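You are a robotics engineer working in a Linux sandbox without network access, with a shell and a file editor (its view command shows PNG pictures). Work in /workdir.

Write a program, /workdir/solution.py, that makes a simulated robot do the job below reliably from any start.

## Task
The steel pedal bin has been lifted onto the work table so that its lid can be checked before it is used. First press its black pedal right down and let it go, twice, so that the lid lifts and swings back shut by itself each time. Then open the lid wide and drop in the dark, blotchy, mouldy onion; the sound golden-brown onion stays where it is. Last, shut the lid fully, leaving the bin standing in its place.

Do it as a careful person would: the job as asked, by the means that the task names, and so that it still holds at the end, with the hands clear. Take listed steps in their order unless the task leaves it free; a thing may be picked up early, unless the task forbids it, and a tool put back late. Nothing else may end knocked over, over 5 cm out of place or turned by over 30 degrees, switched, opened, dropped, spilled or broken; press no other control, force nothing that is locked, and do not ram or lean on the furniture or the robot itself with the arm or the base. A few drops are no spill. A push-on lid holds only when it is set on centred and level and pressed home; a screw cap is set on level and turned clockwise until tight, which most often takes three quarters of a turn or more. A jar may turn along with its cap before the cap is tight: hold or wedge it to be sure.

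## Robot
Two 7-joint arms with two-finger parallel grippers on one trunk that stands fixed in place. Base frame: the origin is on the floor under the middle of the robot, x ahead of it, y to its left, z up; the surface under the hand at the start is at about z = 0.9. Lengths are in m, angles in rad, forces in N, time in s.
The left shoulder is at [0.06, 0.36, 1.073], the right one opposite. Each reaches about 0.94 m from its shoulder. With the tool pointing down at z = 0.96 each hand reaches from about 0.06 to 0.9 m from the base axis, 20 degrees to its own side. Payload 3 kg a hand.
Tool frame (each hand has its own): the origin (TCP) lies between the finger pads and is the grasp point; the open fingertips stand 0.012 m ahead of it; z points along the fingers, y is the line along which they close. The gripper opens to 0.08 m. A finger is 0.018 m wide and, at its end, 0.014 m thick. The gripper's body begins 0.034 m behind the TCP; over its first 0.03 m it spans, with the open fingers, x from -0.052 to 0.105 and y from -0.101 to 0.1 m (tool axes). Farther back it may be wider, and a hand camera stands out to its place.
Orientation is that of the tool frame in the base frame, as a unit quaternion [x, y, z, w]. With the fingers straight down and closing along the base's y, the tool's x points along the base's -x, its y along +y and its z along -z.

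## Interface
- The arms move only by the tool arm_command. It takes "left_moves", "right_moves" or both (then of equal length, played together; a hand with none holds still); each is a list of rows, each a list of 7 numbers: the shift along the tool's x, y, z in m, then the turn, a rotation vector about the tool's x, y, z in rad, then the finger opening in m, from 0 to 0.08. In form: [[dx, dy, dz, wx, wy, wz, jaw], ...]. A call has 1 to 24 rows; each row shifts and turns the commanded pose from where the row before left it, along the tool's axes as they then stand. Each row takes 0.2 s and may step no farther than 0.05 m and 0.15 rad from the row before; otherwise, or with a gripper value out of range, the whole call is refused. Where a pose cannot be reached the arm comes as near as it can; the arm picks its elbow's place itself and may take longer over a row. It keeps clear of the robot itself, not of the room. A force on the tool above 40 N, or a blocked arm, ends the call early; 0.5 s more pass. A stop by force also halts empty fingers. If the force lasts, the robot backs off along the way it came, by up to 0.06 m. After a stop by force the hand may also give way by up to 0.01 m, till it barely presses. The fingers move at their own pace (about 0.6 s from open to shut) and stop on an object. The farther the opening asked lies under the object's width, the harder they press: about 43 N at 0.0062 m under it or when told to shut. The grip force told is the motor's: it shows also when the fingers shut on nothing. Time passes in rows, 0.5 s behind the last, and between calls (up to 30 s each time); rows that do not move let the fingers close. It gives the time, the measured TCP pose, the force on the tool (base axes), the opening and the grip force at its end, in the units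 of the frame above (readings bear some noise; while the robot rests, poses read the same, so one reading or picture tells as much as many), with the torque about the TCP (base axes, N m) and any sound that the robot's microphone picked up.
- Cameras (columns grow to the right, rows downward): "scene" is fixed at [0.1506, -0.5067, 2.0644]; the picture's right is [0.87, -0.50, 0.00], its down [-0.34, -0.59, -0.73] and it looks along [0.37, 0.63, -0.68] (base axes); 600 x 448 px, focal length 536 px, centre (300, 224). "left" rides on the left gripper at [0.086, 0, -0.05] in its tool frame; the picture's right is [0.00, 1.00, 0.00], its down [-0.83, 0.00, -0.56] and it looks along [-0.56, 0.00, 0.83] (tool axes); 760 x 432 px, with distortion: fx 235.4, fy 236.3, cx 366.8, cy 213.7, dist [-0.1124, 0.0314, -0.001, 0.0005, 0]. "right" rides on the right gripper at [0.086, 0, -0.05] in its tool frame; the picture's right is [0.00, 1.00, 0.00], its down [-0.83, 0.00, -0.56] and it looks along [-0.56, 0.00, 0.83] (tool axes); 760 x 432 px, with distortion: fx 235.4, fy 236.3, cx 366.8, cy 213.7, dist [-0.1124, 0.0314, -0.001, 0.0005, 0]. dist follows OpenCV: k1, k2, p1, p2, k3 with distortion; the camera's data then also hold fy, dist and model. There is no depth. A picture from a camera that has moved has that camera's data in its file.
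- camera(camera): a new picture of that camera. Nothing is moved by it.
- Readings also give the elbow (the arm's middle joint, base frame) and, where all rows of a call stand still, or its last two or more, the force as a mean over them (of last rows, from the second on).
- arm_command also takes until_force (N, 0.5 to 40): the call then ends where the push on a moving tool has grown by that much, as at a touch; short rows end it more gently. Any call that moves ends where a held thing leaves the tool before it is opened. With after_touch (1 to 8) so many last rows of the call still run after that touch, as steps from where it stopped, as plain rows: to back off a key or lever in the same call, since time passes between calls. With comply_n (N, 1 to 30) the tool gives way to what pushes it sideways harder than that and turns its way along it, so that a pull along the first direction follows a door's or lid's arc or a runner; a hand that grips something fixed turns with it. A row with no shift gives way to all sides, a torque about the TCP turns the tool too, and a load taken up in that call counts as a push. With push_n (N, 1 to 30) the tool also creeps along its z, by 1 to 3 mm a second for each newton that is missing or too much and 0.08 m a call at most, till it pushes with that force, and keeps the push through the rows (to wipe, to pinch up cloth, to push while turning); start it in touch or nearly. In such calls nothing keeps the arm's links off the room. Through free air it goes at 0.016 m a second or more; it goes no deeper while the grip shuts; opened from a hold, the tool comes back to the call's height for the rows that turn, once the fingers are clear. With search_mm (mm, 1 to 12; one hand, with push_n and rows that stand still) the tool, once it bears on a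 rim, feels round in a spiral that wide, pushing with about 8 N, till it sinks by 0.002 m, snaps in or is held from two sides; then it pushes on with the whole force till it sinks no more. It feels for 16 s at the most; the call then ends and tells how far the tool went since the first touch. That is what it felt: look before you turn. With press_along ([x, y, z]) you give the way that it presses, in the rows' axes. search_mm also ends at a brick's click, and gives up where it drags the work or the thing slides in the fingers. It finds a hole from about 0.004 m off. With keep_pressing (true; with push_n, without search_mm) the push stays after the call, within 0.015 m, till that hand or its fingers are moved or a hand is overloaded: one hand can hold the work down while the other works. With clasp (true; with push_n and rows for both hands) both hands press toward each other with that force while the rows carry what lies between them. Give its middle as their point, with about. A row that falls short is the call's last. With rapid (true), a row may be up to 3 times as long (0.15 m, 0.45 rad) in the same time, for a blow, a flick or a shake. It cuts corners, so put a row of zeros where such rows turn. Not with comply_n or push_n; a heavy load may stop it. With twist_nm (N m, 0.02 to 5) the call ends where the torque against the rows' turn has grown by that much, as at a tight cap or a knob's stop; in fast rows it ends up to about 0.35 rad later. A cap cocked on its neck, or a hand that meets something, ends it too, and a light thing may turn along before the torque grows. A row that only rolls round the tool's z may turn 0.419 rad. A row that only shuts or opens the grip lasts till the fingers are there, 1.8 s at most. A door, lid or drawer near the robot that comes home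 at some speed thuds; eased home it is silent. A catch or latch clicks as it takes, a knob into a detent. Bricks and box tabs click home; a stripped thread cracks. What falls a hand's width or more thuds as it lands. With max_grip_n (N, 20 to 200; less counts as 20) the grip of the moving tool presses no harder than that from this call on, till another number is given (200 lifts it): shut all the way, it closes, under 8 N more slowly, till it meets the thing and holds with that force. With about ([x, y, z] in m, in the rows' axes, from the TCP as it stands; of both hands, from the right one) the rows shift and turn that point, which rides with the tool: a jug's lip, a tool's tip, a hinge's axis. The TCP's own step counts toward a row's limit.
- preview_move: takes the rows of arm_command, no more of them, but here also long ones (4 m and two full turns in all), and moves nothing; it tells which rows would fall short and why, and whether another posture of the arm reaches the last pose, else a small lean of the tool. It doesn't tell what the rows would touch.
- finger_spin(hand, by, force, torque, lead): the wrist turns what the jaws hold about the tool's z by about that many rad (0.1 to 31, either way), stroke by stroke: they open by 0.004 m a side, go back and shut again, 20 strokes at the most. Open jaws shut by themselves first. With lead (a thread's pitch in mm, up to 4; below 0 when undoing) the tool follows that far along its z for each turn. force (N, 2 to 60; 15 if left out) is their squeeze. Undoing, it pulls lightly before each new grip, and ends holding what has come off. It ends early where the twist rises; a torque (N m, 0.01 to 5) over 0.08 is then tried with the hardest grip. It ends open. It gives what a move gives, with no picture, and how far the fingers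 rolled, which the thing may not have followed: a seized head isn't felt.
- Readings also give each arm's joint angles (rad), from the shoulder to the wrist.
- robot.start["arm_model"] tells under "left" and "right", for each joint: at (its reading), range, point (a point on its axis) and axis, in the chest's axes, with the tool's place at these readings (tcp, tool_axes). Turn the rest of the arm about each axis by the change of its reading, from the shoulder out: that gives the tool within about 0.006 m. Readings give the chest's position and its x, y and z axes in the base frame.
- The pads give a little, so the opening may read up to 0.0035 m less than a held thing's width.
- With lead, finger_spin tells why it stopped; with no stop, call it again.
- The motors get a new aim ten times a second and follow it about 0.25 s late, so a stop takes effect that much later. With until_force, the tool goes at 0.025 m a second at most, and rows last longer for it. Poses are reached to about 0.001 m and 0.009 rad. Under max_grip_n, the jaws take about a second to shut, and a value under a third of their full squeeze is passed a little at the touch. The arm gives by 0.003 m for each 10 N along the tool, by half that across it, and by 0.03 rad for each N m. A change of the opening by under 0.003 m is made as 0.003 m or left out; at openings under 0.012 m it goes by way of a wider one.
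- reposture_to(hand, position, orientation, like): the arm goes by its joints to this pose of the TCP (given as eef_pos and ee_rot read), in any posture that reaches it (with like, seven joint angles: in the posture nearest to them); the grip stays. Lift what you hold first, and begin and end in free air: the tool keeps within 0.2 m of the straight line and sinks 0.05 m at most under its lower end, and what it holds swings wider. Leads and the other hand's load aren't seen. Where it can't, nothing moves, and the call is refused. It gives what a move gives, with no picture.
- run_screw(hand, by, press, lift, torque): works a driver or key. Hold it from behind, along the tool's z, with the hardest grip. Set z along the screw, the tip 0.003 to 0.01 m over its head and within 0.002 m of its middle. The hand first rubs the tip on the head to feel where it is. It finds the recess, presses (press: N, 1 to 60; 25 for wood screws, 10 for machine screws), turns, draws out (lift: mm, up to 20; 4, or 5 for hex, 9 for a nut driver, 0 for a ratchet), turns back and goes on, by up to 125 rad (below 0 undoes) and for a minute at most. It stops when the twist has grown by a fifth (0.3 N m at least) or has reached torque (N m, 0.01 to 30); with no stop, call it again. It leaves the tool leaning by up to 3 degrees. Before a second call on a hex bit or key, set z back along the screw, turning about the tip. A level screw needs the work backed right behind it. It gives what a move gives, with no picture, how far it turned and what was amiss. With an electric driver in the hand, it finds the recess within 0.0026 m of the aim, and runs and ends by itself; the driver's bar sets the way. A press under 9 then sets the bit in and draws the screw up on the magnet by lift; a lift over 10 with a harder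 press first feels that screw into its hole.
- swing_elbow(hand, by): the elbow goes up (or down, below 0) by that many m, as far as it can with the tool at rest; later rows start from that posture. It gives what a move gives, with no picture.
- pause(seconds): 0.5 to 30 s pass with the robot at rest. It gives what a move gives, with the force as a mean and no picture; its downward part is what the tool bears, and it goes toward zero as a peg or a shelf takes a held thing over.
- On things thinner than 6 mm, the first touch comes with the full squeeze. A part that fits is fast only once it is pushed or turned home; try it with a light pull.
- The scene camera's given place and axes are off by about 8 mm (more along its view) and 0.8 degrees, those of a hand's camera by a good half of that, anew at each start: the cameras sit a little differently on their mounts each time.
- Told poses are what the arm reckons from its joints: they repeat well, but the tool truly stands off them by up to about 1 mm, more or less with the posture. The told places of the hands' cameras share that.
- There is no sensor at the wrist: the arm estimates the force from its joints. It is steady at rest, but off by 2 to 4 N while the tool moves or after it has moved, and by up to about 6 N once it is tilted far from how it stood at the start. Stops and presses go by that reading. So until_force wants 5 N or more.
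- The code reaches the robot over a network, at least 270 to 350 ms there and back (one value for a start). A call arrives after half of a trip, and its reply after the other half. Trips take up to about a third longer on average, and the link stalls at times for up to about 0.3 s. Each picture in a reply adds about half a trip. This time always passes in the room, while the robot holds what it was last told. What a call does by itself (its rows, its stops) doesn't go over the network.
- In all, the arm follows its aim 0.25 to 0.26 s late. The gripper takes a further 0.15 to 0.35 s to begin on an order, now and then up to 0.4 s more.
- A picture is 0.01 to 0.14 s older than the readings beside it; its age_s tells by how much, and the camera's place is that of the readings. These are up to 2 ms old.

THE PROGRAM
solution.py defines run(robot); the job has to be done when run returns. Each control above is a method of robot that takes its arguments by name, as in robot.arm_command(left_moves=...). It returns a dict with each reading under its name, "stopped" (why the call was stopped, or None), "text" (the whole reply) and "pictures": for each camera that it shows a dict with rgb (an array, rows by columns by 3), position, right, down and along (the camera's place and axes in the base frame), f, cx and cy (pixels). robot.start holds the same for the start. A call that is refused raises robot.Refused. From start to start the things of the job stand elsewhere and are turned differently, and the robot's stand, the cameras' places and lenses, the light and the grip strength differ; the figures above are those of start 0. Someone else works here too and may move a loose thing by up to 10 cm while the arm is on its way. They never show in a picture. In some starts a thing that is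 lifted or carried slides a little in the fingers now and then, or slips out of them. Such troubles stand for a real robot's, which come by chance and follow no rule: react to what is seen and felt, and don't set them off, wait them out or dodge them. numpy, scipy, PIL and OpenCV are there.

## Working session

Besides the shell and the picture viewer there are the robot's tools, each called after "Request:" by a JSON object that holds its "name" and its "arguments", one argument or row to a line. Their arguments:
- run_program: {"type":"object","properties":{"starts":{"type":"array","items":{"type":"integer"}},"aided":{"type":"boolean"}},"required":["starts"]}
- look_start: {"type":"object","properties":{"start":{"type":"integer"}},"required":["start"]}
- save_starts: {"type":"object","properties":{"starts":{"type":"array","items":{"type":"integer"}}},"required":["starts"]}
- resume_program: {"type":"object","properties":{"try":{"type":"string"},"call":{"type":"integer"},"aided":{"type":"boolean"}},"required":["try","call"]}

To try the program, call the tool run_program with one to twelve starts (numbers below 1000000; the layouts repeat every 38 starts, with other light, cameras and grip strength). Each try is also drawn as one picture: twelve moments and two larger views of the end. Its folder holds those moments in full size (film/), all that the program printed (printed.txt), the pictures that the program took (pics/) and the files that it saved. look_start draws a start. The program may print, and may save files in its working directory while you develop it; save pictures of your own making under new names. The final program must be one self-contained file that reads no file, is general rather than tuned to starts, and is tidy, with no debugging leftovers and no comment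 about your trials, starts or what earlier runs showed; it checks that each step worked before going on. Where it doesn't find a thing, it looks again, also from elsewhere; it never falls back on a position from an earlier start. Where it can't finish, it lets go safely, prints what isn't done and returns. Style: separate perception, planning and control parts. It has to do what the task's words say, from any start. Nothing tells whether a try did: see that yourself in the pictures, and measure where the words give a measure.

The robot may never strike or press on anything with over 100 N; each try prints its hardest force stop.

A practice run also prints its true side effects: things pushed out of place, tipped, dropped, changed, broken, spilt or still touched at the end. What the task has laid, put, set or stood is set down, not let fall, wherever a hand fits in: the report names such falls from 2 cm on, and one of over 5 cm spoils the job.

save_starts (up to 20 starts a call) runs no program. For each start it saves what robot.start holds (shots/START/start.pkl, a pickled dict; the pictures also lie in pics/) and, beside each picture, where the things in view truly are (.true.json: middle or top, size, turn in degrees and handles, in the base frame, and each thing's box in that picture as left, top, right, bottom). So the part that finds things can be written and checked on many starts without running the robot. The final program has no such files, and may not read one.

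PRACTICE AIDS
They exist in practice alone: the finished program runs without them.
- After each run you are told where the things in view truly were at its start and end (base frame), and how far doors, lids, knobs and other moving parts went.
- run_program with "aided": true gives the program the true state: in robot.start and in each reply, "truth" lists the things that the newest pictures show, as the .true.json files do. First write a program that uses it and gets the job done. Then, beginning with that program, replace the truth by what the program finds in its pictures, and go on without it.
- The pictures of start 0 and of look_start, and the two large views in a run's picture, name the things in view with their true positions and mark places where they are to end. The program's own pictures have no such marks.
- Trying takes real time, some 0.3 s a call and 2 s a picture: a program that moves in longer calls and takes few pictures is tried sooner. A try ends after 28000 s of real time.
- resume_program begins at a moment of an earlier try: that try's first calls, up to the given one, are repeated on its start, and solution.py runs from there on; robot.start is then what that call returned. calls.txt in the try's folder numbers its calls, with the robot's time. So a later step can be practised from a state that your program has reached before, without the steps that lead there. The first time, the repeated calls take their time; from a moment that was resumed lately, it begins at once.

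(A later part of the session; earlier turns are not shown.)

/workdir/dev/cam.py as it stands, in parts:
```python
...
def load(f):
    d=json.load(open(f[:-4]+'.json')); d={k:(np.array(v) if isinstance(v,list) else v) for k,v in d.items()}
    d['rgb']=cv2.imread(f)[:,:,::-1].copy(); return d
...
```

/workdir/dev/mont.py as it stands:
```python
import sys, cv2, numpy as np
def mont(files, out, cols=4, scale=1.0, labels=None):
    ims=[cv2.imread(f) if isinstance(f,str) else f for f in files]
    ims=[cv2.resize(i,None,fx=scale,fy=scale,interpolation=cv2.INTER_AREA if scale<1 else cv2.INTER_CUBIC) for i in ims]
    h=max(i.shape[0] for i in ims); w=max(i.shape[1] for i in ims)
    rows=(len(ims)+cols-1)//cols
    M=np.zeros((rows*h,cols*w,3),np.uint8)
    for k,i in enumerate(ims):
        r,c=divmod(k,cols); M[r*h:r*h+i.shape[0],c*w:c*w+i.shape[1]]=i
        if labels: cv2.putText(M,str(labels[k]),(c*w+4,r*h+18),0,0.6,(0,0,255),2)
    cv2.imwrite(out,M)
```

Request:
{"name": "run_program", "arguments": {
  "starts": [41,38,50,48],
  "aided": true
}}

```text
start 41: the program ran to its end; ended at 113 s after 62 calls; force stops 0; side effects: none; picture: runs/010_start41/film.png
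truly, at the start (base frame, m): pedal middle [0.4, -0.15, 0.939], turned to -0.0 degrees (shut 0.0, open 6.0); pedal bin lid middle [0.549, -0.15, 1.263], turned to -0.0 degrees (shut 0.0, open 94.0); mouldy onion middle [0.4, 0.1, 0.939], turned -90.0 degrees; pedal bin middle [0.55, -0.15, 1.072], turned -90.0 degrees; large glass mixing bowl middle [0.7, -0.4, 0.952], turned -90.0 degrees; kitchen scale middle [0.63, 0.28, 0.909], turned -90.0 degrees; kitchen scale tare button middle [0.544, 0.225, 0.919], slid to -0.0 (shut 0.0, open 0.002); onion middle [0.38, -0.45, 0.939], turned -90.0 degrees; drinking glass middle [0.714, -0.578, 0.954], turned -90.0 degrees
truly, at the end (base frame, m): pedal middle [0.4, -0.15, 0.939], turned to -0.0 degrees (shut 0.0, open 6.0); pedal bin lid middle [0.549, -0.15, 1.263], turned to -0.0 degrees (shut 0.0, open 94.0); pedal bin middle [0.55, -0.15, 1.072], turned -90.0 degrees
truly, parts that move: pedal turns from 0 (shut) to 6 (open) degrees: -0 at the start, -0 to 6.5 on the way, -0 at the end; pedal bin lid turns from 0 (shut) to 94 (open) degrees: -0 at the start, -0 to 94 on the way, -0 at the end; kitchen scale tare button slides from 0 (shut) to 2 (open) mm: -0 at the start, -0 to -0 on the way, -0 at the end
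 [-0.3  0.  -1.6] gap 0.07 [ 0.44  0.2   0.44  1.43 -0.12  1.1   0.08] elb [0.17 0.27 1.37]  
73 let go left err [-0.2  0.6  0.3] F [ 0.2 -0.2  0.2] gap 0.0799 [ 0.44  0.2   0.44  1.43 -0.12  1.1   0.08] elb [0.17 0.27 1.37] thud 
78 park left err [1.2 0.  0.1] F [1.3 1.1 0.1] gap 0.0799 [ 0.41 -0.95 -0.08  2.06  0.29  1.53 -0.57] elb [-0.13  0.45  1.32]  
80 front right err [-1.6  0.3  0.3] F [0.  0.8 1.8] gap 0.0799 [-0.35 -1.02  0.52  2.08  0.44  1.72  0.13] elb [-0.14 -0.24  1.3 ]  
   look front3 right lid 94.0 ped -0.0 [0.55, -0.15] -90.0 0 [0.615, -0.205, 0.95]
85 prehook right err [-0.5  0.9 -1.1] F [ 0.5  1.9 -0.7] gap 0.0799 [ 0.4  -0.3  -0.52  2.05  1.55  1.04 -1.82] elb [ 0.05 -0.41  1.4 ]  
87 hook right err [-1.5  0.9 -1. ] F [-0.7  4.1  0.8] gap 0.0799 [ 0.46 -0.14 -0.45  1.91  1.66  0.94 -1.83] elb [ 0.1  -0.38  1.4 ]  
90 pull right err [-1.7  0.3 -1.4] F [-2.   4.3 -0.6] gap 0.0799 [ 0.43 -0.5  -0.35  2.24  1.58  0.83 -1.83] elb [-0.   -0.42  1.39]  
   look shut left lid 46.6 ped -0.0 [0.55, -0.15] -90.0 0 [0.615, -0.205, 0.95]
93 shut0 right err [-2.   0.2 -0.4] F [-1.7  4.2 -0.3] gap 0.0799 [ 0.05 -0.67  0.28  2.24  2.37  0.03 -2.2 ] elb [-0.08 -0.34  1.37]  
   look shut left lid 42.9 ped -0.0 [0.55, -0.15] -90.0 0 [0.615, -0.205, 0.95]
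96 shut2 right err [-1.5 -0.6 -0.5] F [0.3 2.2 1.4] gap 0.0799 [-0.34 -0.87  0.67  2.18  2.62 -0.23 -2.13] elb [-0.11 -0.25  1.33]  
   look shut left lid 36.3 ped -0.0 [0.55, -0.15] -90.0 0 [0.615, -0.205, 0.95]
98 shut4 right err [-1.5  0.7 -0.7] F [0.1 3.6 0. ] gap 0.0799 [-0.09 -0.75  0.54  2.14  2.84 -0.57 -2.44] elb [-0.1  -0.3   1.35]  
   look shut left lid 19.2 ped -0.0 [0.55, -0.15] -90.0 0 [0.615, -0.205, 0.95]
101 shut6 right err [-2.3 -0.2 -0.2] F [-0.2  1.7  0.6] gap 0.0799 [-0.01 -0.78  0.56  2.33  2.78 -0.53 -2.3 ] elb [-0.11 -0.31  1.35]  
   look shut left lid 3.2 ped -0.0 [0.55, -0.15] -90.0 0 [0.615, -0.205, 0.95]
104 home right err [-2.8  0.5  0.7] F [0.  1.1 0.6] gap 0.0799 [ 0.05 -0.77  0.61  2.44  2.6  -0.48 -2.05] elb [-0.11 -0.32  1.35]  
106 off right err [  34.7   -1.5 -189.8] F [ 0.1  1.9 -0.1] gap 0.0799 [ 0.06 -0.93  0.58  2.45  2.85 -0.57 -2.3 ] elb [-0.16 -0.33  1.32]  out of reach
112 front right err [-0.7  0.4  0.5] F [0.1 0.8 0.2] gap 0.0799 [ 0.38 -0.79  0.23  2.11  0.02  1.59  0.57] elb [-0.1  -0.41  1.35]  
   look end right lid -0.0 ped -0.0 [0.55, -0.15] -90.0 0 [0.615, -0.205, 0.95]
   look end left lid -0.0 ped -0.0 [0.55, -0.15] -90.0 0 [0.615, -0.205, 0.95]

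start 38: the program ran to its end; ended at 112 s after 62 calls; force stops 1, the hardest at 40 N; side effects: none; picture: runs/010_start38/film.png
truly, at the start (base frame, m): pedal middle [0.45, 0.05, 0.939], turned to -0.0 degrees (shut 0.0, open 6.0); pedal bin lid middle [0.599, 0.05, 1.263], turned to -0.0 degrees (shut 0.0, open 94.0); mouldy onion middle [0.45, 0.3, 0.939], turned -90.0 degrees; pedal bin middle [0.6, 0.05, 1.072], turned -90.0 degrees; kitchen scale tare button middle [0.594, 0.425, 0.919], slid to -0.0 (shut 0.0, open 0.002); drinking glass middle [0.764, -0.378, 0.954], turned -90.0 degrees; onion middle [0.43, -0.25, 0.939], turned -90.0 degrees; kitchen scale middle [0.68, 0.48, 0.909], turned -90.0 degrees; tablespoon middle [0.69, 0.31, 0.909], turned -2.0 degrees; large glass mixing bowl middle [0.75, -0.2, 0.952], turned -90.0 degrees
truly, at the end (base frame, m): pedal middle [0.45, 0.05, 0.939], turned to -0.0 degrees (shut 0.0, open 6.0); pedal bin lid middle [0.599, 0.05, 1.263], turned to -0.0 degrees (shut 0.0, open 94.0); pedal bin middle [0.6, 0.05, 1.072], turned -90.0 degrees
truly, parts that move: pedal turns from 0 (shut) to 6 (open) degrees: -0 at the start, -0 to 6.4 on the way, -0 at the end; pedal bin lid turns from 0 (shut) to 94 (open) degrees: -0 at the start, -0 to 91.7 on the way, -0 at the end; kitchen scale tare button slides from 0 (shut) to 2 (open) mm: -0 at the start, -0 to -0 on the way, -0 at the end
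71 drop left err [-3.2 -1.7 -2.1] F [-0.6  0.6 -1.2] gap 0.0693 [ 0.25  0.04  0.3   1.6  -0.01  1.34  0.03] elb [0.14 0.31 1.39]  
73 let go left err [-3.3 -1.3 -1.8] F [-0.3  0.6  0.3] gap 0.0799 [ 0.25  0.04  0.3   1.6  -0.01  1.34  0.03] elb [0.14 0.31 1.39] thud 
76 park left err [-0.8 -0.2  0.3] F [ 0.2 -1.8 -0.9] gap 0.0799 [ 0.22 -0.79 -0.4   1.86  0.26  1.74 -1.03] elb [-0.1   0.43  1.35]  
79 front left err [-2.4  0.1 -1.6] F [-0.9  0.3 -0.7] gap 0.0799 [-0.23 -0.69  0.7   1.88  0.32  1.58  0.44] elb [-0.08  0.27  1.36]  
   look front3 left lid 91.7 ped -0.0 [0.6, 0.05] -90.0 0 [0.685, 0.056, 0.95]
84 prehook left err [-1.9 -1.5 -2.9] F [ 0.5 -0.5 -0.5] gap 0.0799 [ 0.66 -0.16 -0.57  1.91  1.65  0.87 -1.83] elb [0.1  0.38 1.4 ]  
86 hook left err [-3.1 -2.1 -3.3] F [-0.7  0.  -0.1] gap 0.0799 [ 0.69  0.06 -0.52  1.7   1.76  0.82 -1.81] elb [0.16 0.34 1.38]  
89 pull left err [-3.5 -1.  -2.5] F [-0.9 -2.  -1.2] gap 0.0799 [ 0.72 -0.31 -0.41  2.06  1.71  0.64 -1.9 ] elb [0.06 0.4  1.4 ]  
   look shut right lid 46.1 ped -0.0 [0.6, 0.05] -90.0 0 [0.685, 0.056, 0.95]
92 shut0 left err [-3.6 -1.5 -2.1] F [-1.6 -3.  -0.7] gap 0.0799 [-0.28 -0.48  0.65  1.96  2.85 -0.01 -2.56] elb [-0.01  0.29  1.38]  
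   look shut right lid 42.7 ped -0.0 [0.6, 0.05] -90.0 0 [0.685, 0.056, 0.95]
95 shut2 left err [-2.9 -0.6 -2.2] F [-1.4 -2.5 -0.6] gap 0.0799 [-0.71 -0.83  1.01  1.87  2.88 -0.3  -2.21] elb [-0.05  0.18  1.32]  
   look shut right lid 35.9 ped -0.0 [0.6, 0.05] -90.0 0 [0.685, 0.056, 0.95]
98 shut4 left err [-3.4  0.1 -2. ] F [-1.4 -2.4 -1.2] gap 0.0799 [-0.55 -0.89  1.05  2.1   2.63 -0.3  -1.88] elb [-0.09  0.19  1.3 ]  
   look shut right lid 18.9 ped -0.0 [0.6, 0.05] -90.0 0 [0.685, 0.056, 0.95]
100 shut6 left err [-3.9  0.5 -1.7] F [-1.  -2.9 -1. ] gap 0.0799 [-0.54 -1.05  1.14  2.29  2.68 -0.21 -1.76] elb [-0.12  0.16  1.26]  
   look shut right lid 2.5 ped -0.0 [0.6, 0.05] -90.0 0 [0.685, 0.056, 0.95]
104 home left err [-4.1  0.1 -1.5] F [-1.1 -2.5  0. ] gap 0.0799 [-0.56 -1.13  1.25  2.38  2.5  -0.15 -1.44] elb [-0.13  0.15  1.23]  
107 off left err [-3.3  1.1 -0.5] F [-0.5 -3.2 -0.6] gap 0.0799 [-0.49 -1.49  0.75  2.46  0.85  0.51 -0.01] elb [-0.19  0.16  1.16]  
111 front left err [ 0.1 -0.3 -0.2] F [ 0.2 -0.8 -0.6] gap 0.0799 [ 0.11 -0.55  0.53  1.88  0.12  1.52  0.61] elb [-0.05  0.33  1.38]  
   look end left lid -0.0 ped -0.0 [0.6, 0.05] -90.0 0 [0.685, 0.056, 0.95]
   look end right lid -0.0 ped -0.0 [0.6, 0.05] -90.0 0 [0.685, 0.056, 0.95]

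start 50: the program ran to its end; ended at 118 s after 63 calls; force stops 0; side effects: none; picture: runs/010_start50/film.png
truly, at the start (base frame, m): pedal middle [0.4, -0.1, 0.939], turned to -0.0 degrees (shut 0.0, open 6.0); pedal bin lid middle [0.549, -0.1, 1.263], turned to -0.0 degrees (shut 0.0, open 94.0); mouldy onion middle [0.4, 0.15, 0.939], turned -90.0 degrees; pedal bin middle [0.55, -0.1, 1.072], turned -90.0 degrees; large glass mixing bowl middle [0.7, -0.35, 0.952], turned -90.0 degrees; kitchen scale tare button middle [0.544, 0.275, 0.919], slid to -0.0 (shut 0.0, open 0.002); kitchen scale middle [0.63, 0.33, 0.909], turned -90.0 degrees; onion middle [0.38, -0.4, 0.939], turned -90.0 degrees; drinking glass middle [0.714, -0.528, 0.954], turned -90.0 degrees
truly, at the end (base frame, m): pedal middle [0.4, -0.1, 0.939], turned to -0.0 degrees (shut 0.0, open 6.0); pedal bin lid middle [0.549, -0.1, 1.263], turned to -0.0 degrees (shut 0.0, open 94.0); pedal bin middle [0.55, -0.1, 1.072], turned -90.0 degrees
truly, parts that move: pedal turns from 0 (shut) to 6 (open) degrees: -0 at the start, -0 to 6.4 on the way, -0 at the end; pedal bin lid turns from 0 (shut) to 94 (open) degrees: -0 at the start, -0 to 94 on the way, -0 at the end; kitchen scale tare button slides from 0 (shut) to 2 (open) mm: -0 at the start, -0 to -0 on the way, -0 at the end
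[-0.4 -0.3 -1.6] gap 0.0712 [ 0.4   0.12  0.4   1.51 -0.07  1.17  0.06] elb [0.15 0.29 1.38]  
74 let go left err [1.8 0.6 0.8] F [ 0.1 -1.1 -0.2] gap 0.08 [ 0.4   0.12  0.4   1.51 -0.07  1.18  0.06] elb [0.15 0.29 1.38] thud 
78 park left err [ 0.2 -0.5  0.1] F [-0.4 -2.3 -1. ] gap 0.08 [ 0.38 -0.98 -0.16  2.05  0.26  1.59 -0.65] elb [-0.14  0.45  1.32]  
81 front right err [-0.  -0.5 -0.7] F [-0.3  0.7  0.1] gap 0.08 [-0.35 -0.98  0.6   2.01  0.47  1.7   0.23] elb [-0.14 -0.24  1.31]  
   look front3 right lid 94.0 ped -0.0 [0.55, -0.1] -90.0 0 [0.63, -0.115, 0.95]
86 prehook right err [-1.1 -1.2 -0.9] F [-1.6  0.6  2.3] gap 0.08 [ 0.39 -0.31 -0.41  2.07  1.6   0.94 -1.83] elb [ 0.05 -0.4   1.4 ]  
89 hook right err [-1.1 -1.  -1.4] F [-0.7  0.6  3.7] gap 0.08 [ 0.45 -0.13 -0.34  1.9   1.7   0.85 -1.84] elb [ 0.1  -0.37  1.4 ]  
93 pull right err [-0.6 -1.4 -1.3] F [-2.4  1.1  1.1] gap 0.08 [ 0.44 -0.47 -0.25  2.22  1.66  0.74 -1.86] elb [ 0.   -0.41  1.39]  
   look shut left lid 46.9 ped -0.0 [0.55, -0.1] -90.0 0 [0.63, -0.115, 0.95]
96 shut0 right err [-0.2 -1.1 -1.4] F [-2.9 -0.8 -0.4] gap 0.08 [-0.09 -0.65  0.47  2.17  2.54  0.01 -2.27] elb [-0.07 -0.31  1.37]  
   look shut left lid 43.2 ped -0.0 [0.55, -0.1] -90.0 0 [0.63, -0.115, 0.95]
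98 shut2 right err [-0.6 -1.  -0.9] F [-0.8  1.  -0.4] gap 0.08 [-0.43 -0.86  0.84  2.1   2.56 -0.3  -1.98] elb [-0.1  -0.22  1.32]  
   look shut left lid 36.4 ped -0.0 [0.55, -0.1] -90.0 0 [0.63, -0.115, 0.95]
101 shut4 right err [ 3.5 -1.7  5.1] F [-1.4  1.3  0.6] gap 0.08 [-0.23 -0.74  0.72  2.06  2.86 -0.57 -2.36] elb [-0.09 -0.27  1.35]  out of reach
   look shut left lid 21.0 ped -0.0 [0.55, -0.1] -90.0 0 [0.63, -0.115, 0.95]
102 shut6 right err [16.8 -1.6 66.4] F [-1.   0.4 -0.6] gap 0.08 [-0.21 -0.74  0.72  2.08  2.86 -0.57 -2.35] elb [-0.09 -0.27  1.35]  out of reach
   look shut left lid 18.3 ped -0.0 [0.55, -0.1] -90.0 0 [0.63, -0.115, 0.95]
110 home right err [0.1 1.3 0.1] F [ 0.7  0.9 -1.1] gap 0.08 [-0.05 -0.7   0.81  2.34  2.58 -0.53 -1.92] elb [-0.1  -0.29  1.35]  
111 off right err [  40.5   -1.4 -203. ] F [-3.   2.6 -0.5] gap 0.08 [-0.04 -0.88  0.78  2.38  2.86 -0.57 -2.15] elb [-0.14 -0.29  1.32]  out of reach
117 front right err [-0.3  0.4 -0.5] F [-1.2  2.1  0.2] gap 0.08 [ 0.16 -0.76  0.43  2.04  0.16  1.58  0.53] elb [-0.11 -0.35  1.35]  
   look end right lid -0.0 ped -0.0 [0.55, -0.1] -90.0 0 [0.63, -0.115, 0.95]
   look end left lid -0.0 ped -0.0 [0.55, -0.1] -90.0 0 [0.63, -0.115, 0.95]

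start 48: the program ran to its end; ended at 114 s after 62 calls; force stops 0; side effects: none; picture: runs/010_start48/film.png
truly, at the start (base frame, m): pedal middle [0.45, 0.0, 0.939], turned to -0.0 degrees (shut 0.0, open 6.0); pedal bin lid middle [0.599, 0.0, 1.263], turned to -0.0 degrees (shut 0.0, open 94.0); mouldy onion middle [0.45, 0.25, 0.939], turned -90.0 degrees; pedal bin middle [0.6, 0.0, 1.072], turned -90.0 degrees; kitchen scale tare button middle [0.594, 0.375, 0.919], slid to -0.0 (shut 0.0, open 0.002); onion middle [0.43, -0.3, 0.939], turned -90.0 degrees; large glass mixing bowl middle [0.75, -0.25, 0.952], turned -90.0 degrees; kitchen scale middle [0.68, 0.43, 0.909], turned -90.0 degrees; drinking glass middle [0.764, -0.428, 0.954], turned -90.0 degrees; tablespoon middle [0.69, 0.26, 0.909], turned -2.0 degrees
truly, at the end (base frame, m): pedal middle [0.45, 0.0, 0.939], turned to -0.0 degrees (shut 0.0, open 6.0); pedal bin lid middle [0.599, 0.0, 1.263], turned to -0.0 degrees (shut 0.0, open 94.0); pedal bin middle [0.6, 0.0, 1.072], turned -90.0 degrees
truly, parts that move: pedal turns from 0 (shut) to 6 (open) degrees: -0 at the start, -0 to 6.4 on the way, -0 at the end; pedal bin lid turns from 0 (shut) to 94 (open) degrees: -0 at the start, -0 to 94 on the way, -0 at the end; kitchen scale tare button slides from 0 (shut) to 2 (open) mm: -0 at the start, -0 to -0 on the way, -0 at the end
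[ 0.3 -0.3  0.4] F [-0.3  0.2 -2.4] gap 0.0673 [ 0.38  0.08  0.24  1.56 -0.03  1.24  0.04] elb [0.15 0.3  1.38]  
73 let go left err [0.8 0.2 0.3] F [ 0.9 -0.1 -1.1] gap 0.0799 [ 0.38  0.08  0.24  1.56 -0.03  1.24  0.04] elb [0.15 0.3  1.38] thud 
77 park left err [-0.7 -0.3  0.3] F [0.2 0.6 0.1] gap 0.0799 [ 0.36 -0.87 -0.36  1.93  0.21  1.65 -0.86] elb [-0.11  0.45  1.34]  
80 front right err [-0.3  0.2  1.5] F [ 0.4 -1.2  0.1] gap 0.0799 [ 0.04 -0.46  0.67  1.77  0.11  1.53  0.7 ] elb [-0.02 -0.31  1.39]  
   look front3 right lid 94.0 ped -0.0 [0.6, 0.0] -90.0 0 [0.682, 0.021, 0.95]
84 prehook right err [-0.6  1.7  1.8] F [-3.6 -1.6  1.5] gap 0.0799 [ 1.68 -0.53 -1.18  1.89  1.33  0.37 -1.84] elb [ 0.15 -0.48  1.36]  
87 hook right err [-1.2  0.1  2.2] F [-3.  -2.5  1.9] gap 0.0799 [ 2.21 -0.45 -1.61  1.64  1.36  0.34 -1.82] elb [ 0.21 -0.42  1.36]  
90 pull right err [-1.5 -0.   2. ] F [-2.7 -1.4  1.2] gap 0.0799 [ 1.7  -0.57 -1.    1.98  1.52  0.15 -2.  ] elb [ 0.15 -0.48  1.36]  
   look shut left lid 47.1 ped -0.0 [0.6, 0.0] -90.0 0 [0.682, 0.021, 0.95]
93 shut0 right err [-1.  -1.1 -0. ] F [-3.  -3.3 -0.3] gap 0.0799 [-0.56 -0.52  0.94  1.87  2.82 -0.04 -2.4 ] elb [-0.   -0.24  1.37]  
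   look shut left lid 43.0 ped -0.0 [0.6, 0.0] -90.0 0 [0.682, 0.021, 0.95]
96 shut2 right err [-1.4  0.   1.3] F [-1.2 -5.3  1.9] gap 0.0799 [-0.81 -0.82  1.16  1.74  2.76 -0.39 -2.04] elb [-0.03 -0.16  1.31]  
   look shut left lid 36.5 ped -0.0 [0.6, 0.0] -90.0 0 [0.682, 0.021, 0.95]
98 shut4 right err [-1.4  0.1  1.4] F [-1.8 -4.6  1.3] gap 0.0799 [-0.64 -0.87  1.19  1.97  2.58 -0.39 -1.78] elb [-0.07 -0.17  1.3 ]  
   look shut left lid 19.5 ped -0.0 [0.6, 0.0] -90.0 0 [0.682, 0.021, 0.95]
101 shut6 right err [-1.1 -0.   1.2] F [-1.6 -3.9  1.2] gap 0.0799 [-0.62 -1.02  1.28  2.16  2.51 -0.31 -1.52] elb [-0.1  -0.15  1.26]  
   look shut left lid 3.1 ped -0.0 [0.6, 0.0] -90.0 0 [0.682, 0.021, 0.95]
104 home right err [-0.7 -0.1  1.2] F [-1.8 -2.9  1.6] gap 0.0799 [-0.64 -1.1   1.34  2.22  2.54 -0.26 -1.45] elb [-0.11 -0.13  1.23]  
106 off right err [ 11.4  -2.5 -57.2] F [-1.4 -3.5  2.2] gap 0.0799 [-0.42 -0.94  0.99  1.93  2.83 -0.58 -2.1 ] elb [-0.12 -0.2   1.3 ]  out of reach
113 front right err [-0.3 -0.7  0. ] F [-0.4 -0.7  0.1] gap 0.0799 [ 0.04 -0.46  0.67  1.78  0.12  1.52  0.69] elb [-0.02 -0.31  1.38]  
   look end right lid -0.0 ped -0.0 [0.6, 0.0] -90.0 0 [0.682, 0.021, 0.95]
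   look end left lid -0.0 ped -0.0 [0.6, 0.0] -90.0 0 [0.682, 0.021, 0.95]
```

```bash
cd /workdir; cut -c1-190 runs/010_start38/printed.txt | head -42; python3 - <<'EOF'
import pickle,numpy as np
s=pickle.load(open('shots/0/start.pkl','rb'))
for j in s['arm_model']['right']['joints'] if 'joints' in s['arm_model']['right'] else s['arm_model']['right'].items(): print(j)
print(s['arm_model']['right'].keys())
EOF
```

```text
   look survey left lid -0.0 ped -0.0 [0.6, 0.05] -90.0 0 [0.45, 0.3, 0.939]
   look survey right lid -0.0 ped -0.0 [0.6, 0.05] -90.0 0 [0.45, 0.3, 0.939]
   look front left lid -0.0 ped -0.0 [0.6, 0.05] -90.0 0 [0.45, 0.3, 0.939]
   look watch right lid -0.0 ped -0.0 [0.6, 0.05] -90.0 0 [0.45, 0.3, 0.939]
9 low left err [-0.8  0.7  0. ] F [-0.5 -1.3  0.3] gap 0.0 [ 0.02 -0.63  0.77  2.53  0.26  0.83  0.59] elb [-0.08  0.31  1.36]  
   look low left lid -0.0 ped -0.0 [0.6, 0.05] -90.0 0 [0.45, 0.3, 0.939]
11 above left err [-0.7 -0.4  0.3] F [-1.7 -2.4  0.2] gap 0.0 [-0.41 -0.26  1.15  2.57 -0.01  0.42  0.77] elb [0.05 0.27 1.39]  
16 press left err [ 0.4 -1.1  8.9] F [-1.7  0.1  4.7] gap 0.0 [-0.85 -0.16  1.57  2.58 -0.24  0.31  0.96] elb [0.09 0.27 1.38]  stopped in row 6 (left hand): the force on the tool changed by
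   z 0.9303
   look pressed right lid 66.6 ped 6.3 [0.6, 0.05] -90.0 0 [0.45, 0.3, 0.939]
19 release left err [-0.7  0.3 -0.7] F [-0.1 -1.3  0.3] gap 0.0 [-0.4  -0.25  1.14  2.57 -0.03  0.42  0.78] elb [0.05 0.27 1.39] thud 
   look released right lid -0.0 ped -0.0 [0.6, 0.05] -90.0 0 [0.45, 0.3, 0.939]
24 press left err [0.9 0.1 8.7] F [-3.5 -1.   3. ] gap 0.0 [-0.85 -0.14  1.56  2.58 -0.29  0.31  0.99] elb [0.09 0.27 1.39]  stopped in row 4 (left hand): the force on the tool passed its li
   z 0.9301
26 release left err [-0.7  0.3 -0.8] F [-0.5 -1.4  0.4] gap 0.0 [-0.39 -0.24  1.13  2.57 -0.04  0.42  0.8 ] elb [0.05 0.28 1.39] thud 
   look released right lid -0.0 ped -0.0 [0.6, 0.05] -90.0 0 [0.45, 0.3, 0.939]
30 front left err [-1.4  0.5 -0.5] F [-0.6 -0.4  0.3] gap 0.0 [ 0.01 -0.59  0.59  1.89  0.18  1.53  0.56] elb [-0.06  0.32  1.37]  
32 pre left err [-0.6  0.2 -0.8] F [-0.9 -1.9  0.6] gap 0.0 [-0.1  -1.    0.86  2.62  0.04  0.43  0.77] elb [-0.17  0.27  1.29]  
34 under left err [-0.9 -0.2 -1.2] F [-1.1 -2.   0.6] gap 0.0 [-0.24 -0.87  0.9   2.55  0.    0.33  0.75] elb [-0.13  0.25  1.32]  
37 lift left err [-1.1  0.  -1.1] F [-2.3 -3.2 -1.5] gap 0.0 [-0.35 -0.82  0.81  2.27 -0.07  0.37  0.67] elb [-0.1   0.24  1.33]  
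   look lift right lid 29.3 ped -0.0 [0.6, 0.05] -90.0 0 [0.45, 0.3, 0.939]
44 open left err [-1.7 -0.1 -0.3] F [-1.  -3.2 -0.2] gap 0.0 [-1.44 -0.64  1.45  1.72 -0.18 -0.08  0.82] elb [0.12 0.17 1.33]  
49 back left err [-1.2 -1.5  0.1] F [ 1.  -0.3  0. ] gap 0.0 [ 0.48 -0.9  -0.47  1.88  0.1   1.69 -0.86] elb [-0.1   0.49  1.33]  
   look open right lid 91.6 ped -0.0 [0.6, 0.05] -90.0 0 [0.45, 0.3, 0.939]
53 repost left err [-0.7 -0.4  0.3] F [ 0.7 -1.1 -0.1] gap 0.0799 [ 0.35 -0.83 -0.44  1.86  0.18  1.72 -0.95] elb [-0.1   0.46  1.34]  
   look open left lid 91.6 ped -0.0 [0.6, 0.05] -90.0 0 [0.45, 0.3, 0.939]
57 high left err [-3.6 -0.3 -1.2] F [-0.5 -0.6  1.2] gap 0.0799 [ 0.08 -0.53  0.06  2.35  0.03  1.32 -0.04] elb [-0.03  0.36  1.39]  
   look high left lid 91.6 ped -0.0 [0.6, 0.05] -90.0 0 [0.45, 0.3, 0.939]
59 hover left err [-4.  -0.9 -1.4] F [-0.7 -0.4  0.7] gap 0.0799 [ 0.08 -0.43  0.08  2.62  0.04  0.96 -0.03] elb [0.   0.36 1.39]  
   look hover left lid 91.6 ped -0.0 [0.6, 0.05] -90.0 0 [0.45, 0.3, 0.939]
60 near left err [-4.3 -0.5 -0.4] F [-0.4 -0.1  1. ] gap 0.0799 [ 0.08 -0.37  0.08  2.67  0.04  0.84 -0.03] elb [0.02 0.36 1.4 ]  
63 down left err [-4.9 -0.6 -0.8] F [ 0.  -0.6  1.7] gap 0.0799 [ 0.08 -0.26  0.08  2.73  0.03  0.68 -0.02] elb [0.06 0.35 1.4 ]  
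   look down left lid 91.6 ped -0.0 [0.6, 0.05] -90.0 0 [0.45, 0.3, 0.939]
66 grip left err [-4.9 -0.5 -0.8] F [ 0.2 -0.5  0.3] gap 0.0716 [ 0.08 -0.26  0.08  2.73  0.03  0.68 -0.03] elb [0.06 0.35 1.4 ]  
22.1
69 up left err [-1.8 -0.6 -0.9] F [-0.1  0.9 -1.4] gap 0.0693 [ 0.08 -0.45  0.05  1.88  0.03  1.72 -0.03] elb [-0.    0.36  1.39]  
71 drop left err [-3.2 -1.7 -2.1] F [-0.6  0.6 -1.2] gap 0.0693 [ 0.25  0.04  0.3   1.6  -0.01  1.34  0.03] elb [0.14 0.31 1.39]  
73 let go left err [-3.3 -1.3 -1.8] F [-0.3  0.6  0.3] gap 0.0799 [ 0.25  0.04  0.3   1.6  -0.01  1.34  0.03] elb [0.14 0.31 1.39] thud 
76 park left err [-0.8 -0.2  0.3] F [ 0.2 -1.8 -0.9] gap 0.0799 [ 0.22 -0.79 -0.4   1.86  0.26  1.74 -1.03] elb [-0.1   0.43  1.35]  
79 front left err [-2.4  0.1 -1.6] F [-0.9  0.3 -0.7] gap 0.0799 [-0.23 -0.69  0.7   1.88  0.32  1.58  0.44] elb [-0.08  0.27  1.36]  
   look front3 left lid 91.7 ped -0.0 [0.6, 0.05] -90.0 0 [0.685, 0.056, 0.95]
84 prehook left err [-1.9 -1.5 -2.9] F [ 0.5 -0.5 -0.5] gap 0.0799 [ 0.66 -0.16 -0.57  1.91  1.65  0.87 -1.83] elb [0.1  0.38 1.4 ]  
('at', [0.00035, -0.10071, 0.00035, 1.5783, -0.00017, 1.66365, -0.00035])
('range', [[-2.86234, 2.86234], [-1.72788, 1.72788], [-2.86234, 2.86234], [0.10472, 3.03687], [-2.86234, 2.86234], [-0.57596, 3.12414], [-3.64774, 2.07694]])
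('point', [[0.06, -0.36, 0.0], [0.06, -0.36, 0.0], [0.0282, -0.36, 0.3144], [0.1103, -0.36, 0.3227], [0.4849, -0.3597, 0.4406], [0.4849, -0.3597, 0.4406], [0.573, -0.3596, 0.3336]])
('axis', [[0.0, 0.0, 1.0], [-0.0004, 1.0, 0.0], [-0.1006, 0.0, 0.9949], [-0.0008, 1.0, 0.0], [0.9957, 0.0008, 0.0931], [-0.0007, 1.0, -0.0002], [0.0004, -0.0002, -1.0]])
('slides', [False, False, False, False, False, False, False])
('tcp', [0.573, -0.3596, 0.2336])
('tool_axes', [[-1.0, -0.0011, -0.0004], [-0.0011, 1.0, -0.0002], [0.0004, -0.0002, -1.0]])
dict_keys(['at', 'range', 'point', 'axis', 'slides', 'tcp', 'tool_axes'])
```

```bash
cd /workdir; python3 - <<'EOF'
import sys,pickle,cv2; sys.path.insert(0,'dev')
from mont import mont
ims=[];lab=[]
for r in ['010_start38','010_start41','009_start9']:
    log=pickle.load(open('runs/'+r+'/log.pkl','rb'))
    for l in log:
        if l['tag'] in('survey','front','watch'): ims.append(l['pic']['rgb'][:,:,::-1].copy()); lab.append(r[4:]+' '+l['tag']+' '+l['cam'])
order=[0,4,8,1,5,9,2,6,10,3,7,11]
mont([ims[i] for i in order],'dev/m1.png',3,0.85,[lab[i] for i in order])
EOF
```

```text
(no output)
```

View /workdir/dev/m1.png

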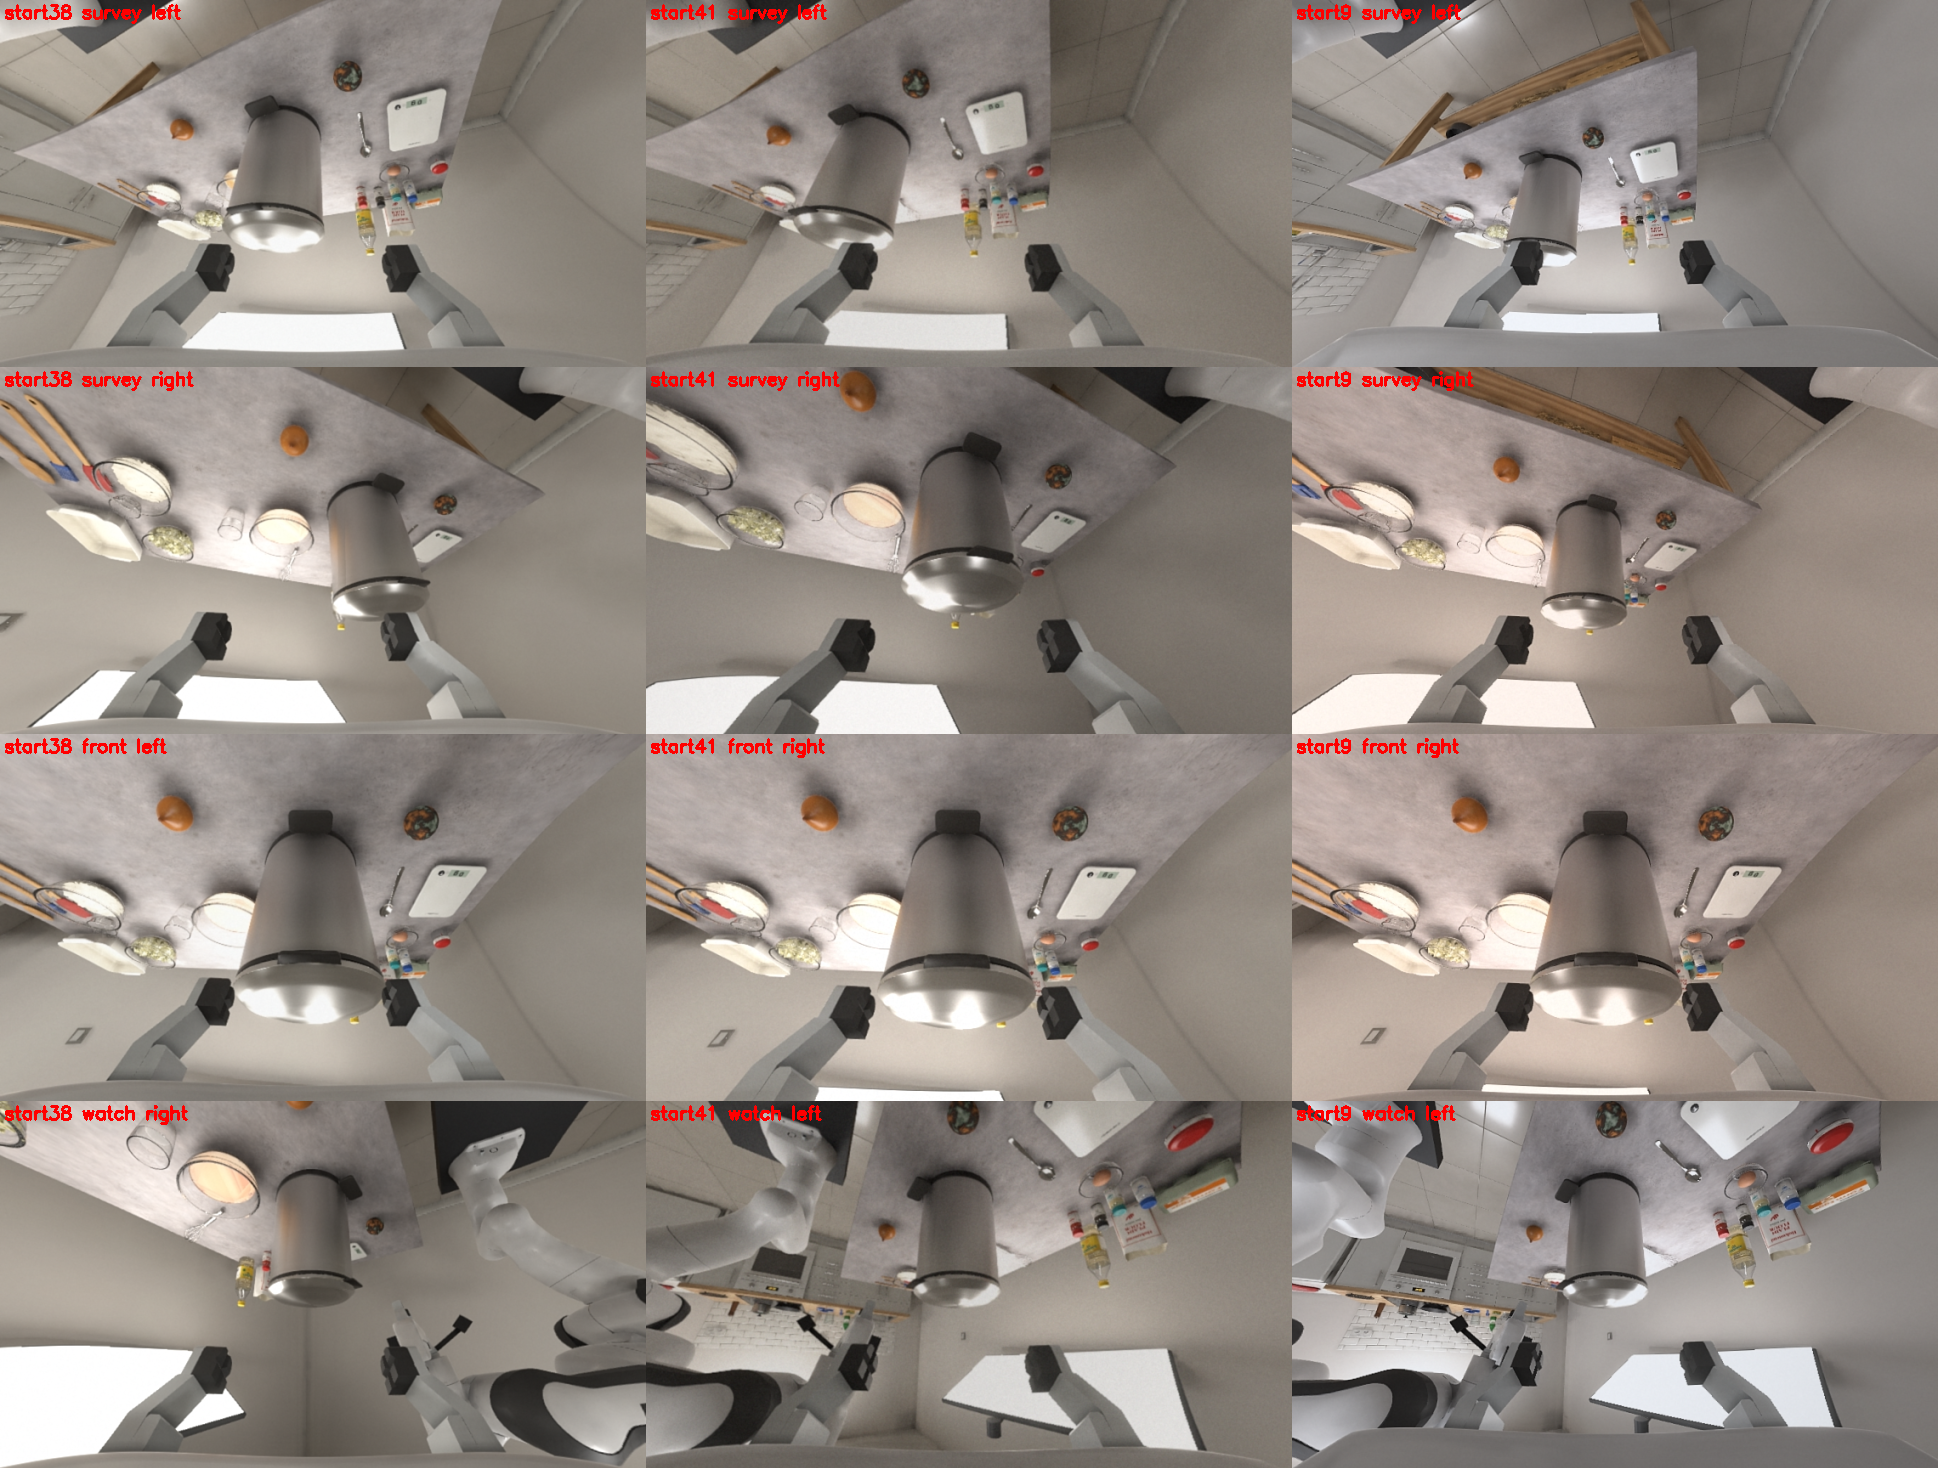

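```bash
cd /workdir; python3 - <<'EOF'
import sys,pickle,cv2,numpy as np; sys.path.insert(0,'dev')
from mont import mont
ims=[];lab=[]
for r in ['010_start38','010_start41','009_start9']:
    log=pickle.load(open('runs/'+r+'/log.pkl','rb'))
    l=[l for l in log if l['tag']=='survey' and l['cam']=='right'][0]
    im=l['pic']['rgb'][:,:,::-1]
    g=(255*(im/255.)**0.6).astype(np.uint8)
    ims+= [g[275:375,195:295].copy(), g[275:375,435:535].copy()]
    print({k:v for k,v in l['pic'].items() if k!='rgb'})
mont([ims[i] for i in [0,2,4,1,3,5]],'dev/m1.png',3,6)
EOF
```

```text
{'position': array([ 0.1875, -0.2937,  1.4382]), 'right': array([-3.432e-01,  9.392e-01, -6.000e-04]), 'down': array([0.5476, 0.2007, 0.8123]), 'along': array([ 0.7631,  0.2785, -0.5833]), 'f': 235.4, 'cx': 366.8, 'cy': 213.7, 'fy': 236.3, 'dist': array([-0.1124,  0.0314, -0.001 ,  0.0005,  0.    ]), 'model': 'radial', 'age_s': 0.106}
{'position': array([ 0.1872, -0.2943,  1.4383]), 'right': array([-0.339 ,  0.9407,  0.0014]), 'down': array([0.5506, 0.1973, 0.8112]), 'along': array([ 0.7628,  0.2757, -0.5849]), 'f': 235.4, 'cx': 366.8, 'cy': 213.7, 'fy': 236.3, 'dist': array([-0.1124,  0.0314, -0.001 ,  0.0005,  0.    ]), 'model': 'radial', 'age_s': 0.038}
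{'position': array([ 0.1881, -0.2947,  1.4379]), 'right': array([-0.3457,  0.9383,  0.0018]), 'down': array([0.5473, 0.2001, 0.8127]), 'along': array([ 0.7622,  0.282 , -0.5827]), 'f': 235.4, 'cx': 366.8, 'cy': 213.7, 'fy': 236.3, 'dist': array([-0.1124,  0.0314, -0.001 ,  0.0005,  0.    ]), 'model': 'radial', 'age_s': 0.04}
```

View /workdir/dev/m1.png

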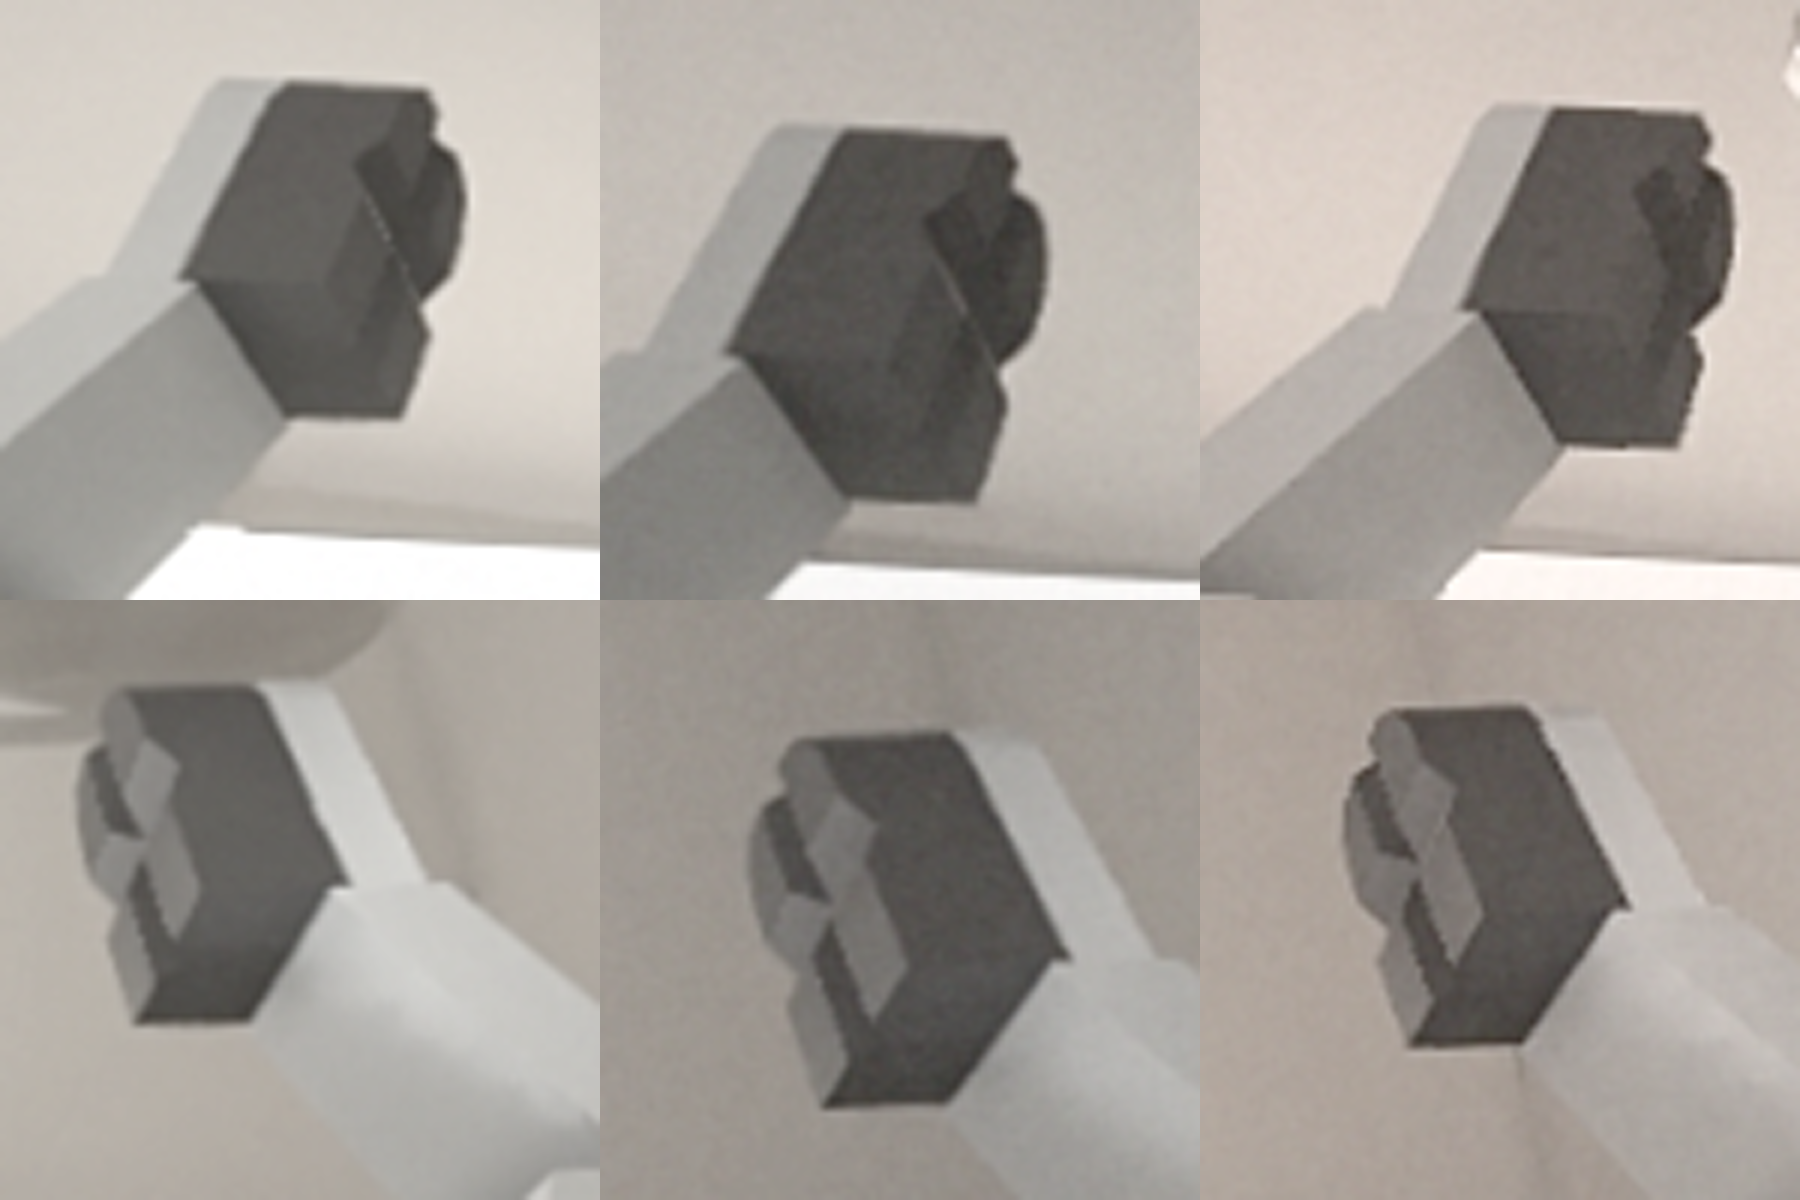

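```bash
cd /workdir; python3 - <<'EOF'
import sys,pickle,cv2; sys.path.insert(0,'dev')
from mont import mont
ims=[];lab=[]
for r in ['010_start38','010_start50']:
    log=pickle.load(open('runs/'+r+'/log.pkl','rb'))
    seen=set()
    for l in log:
        if l['tag'] in('low','pressed','open','high','hover','front3') and l['tag'] not in seen: seen.add(l['tag']); ims.append(l['pic']['rgb'][:,:,::-1].copy()); lab.append(r[4:]+' '+l['tag']+' '+l['cam'])
mont(ims,'dev/m1.png',3,0.85,lab)
EOF
```

```text
(no output)
```

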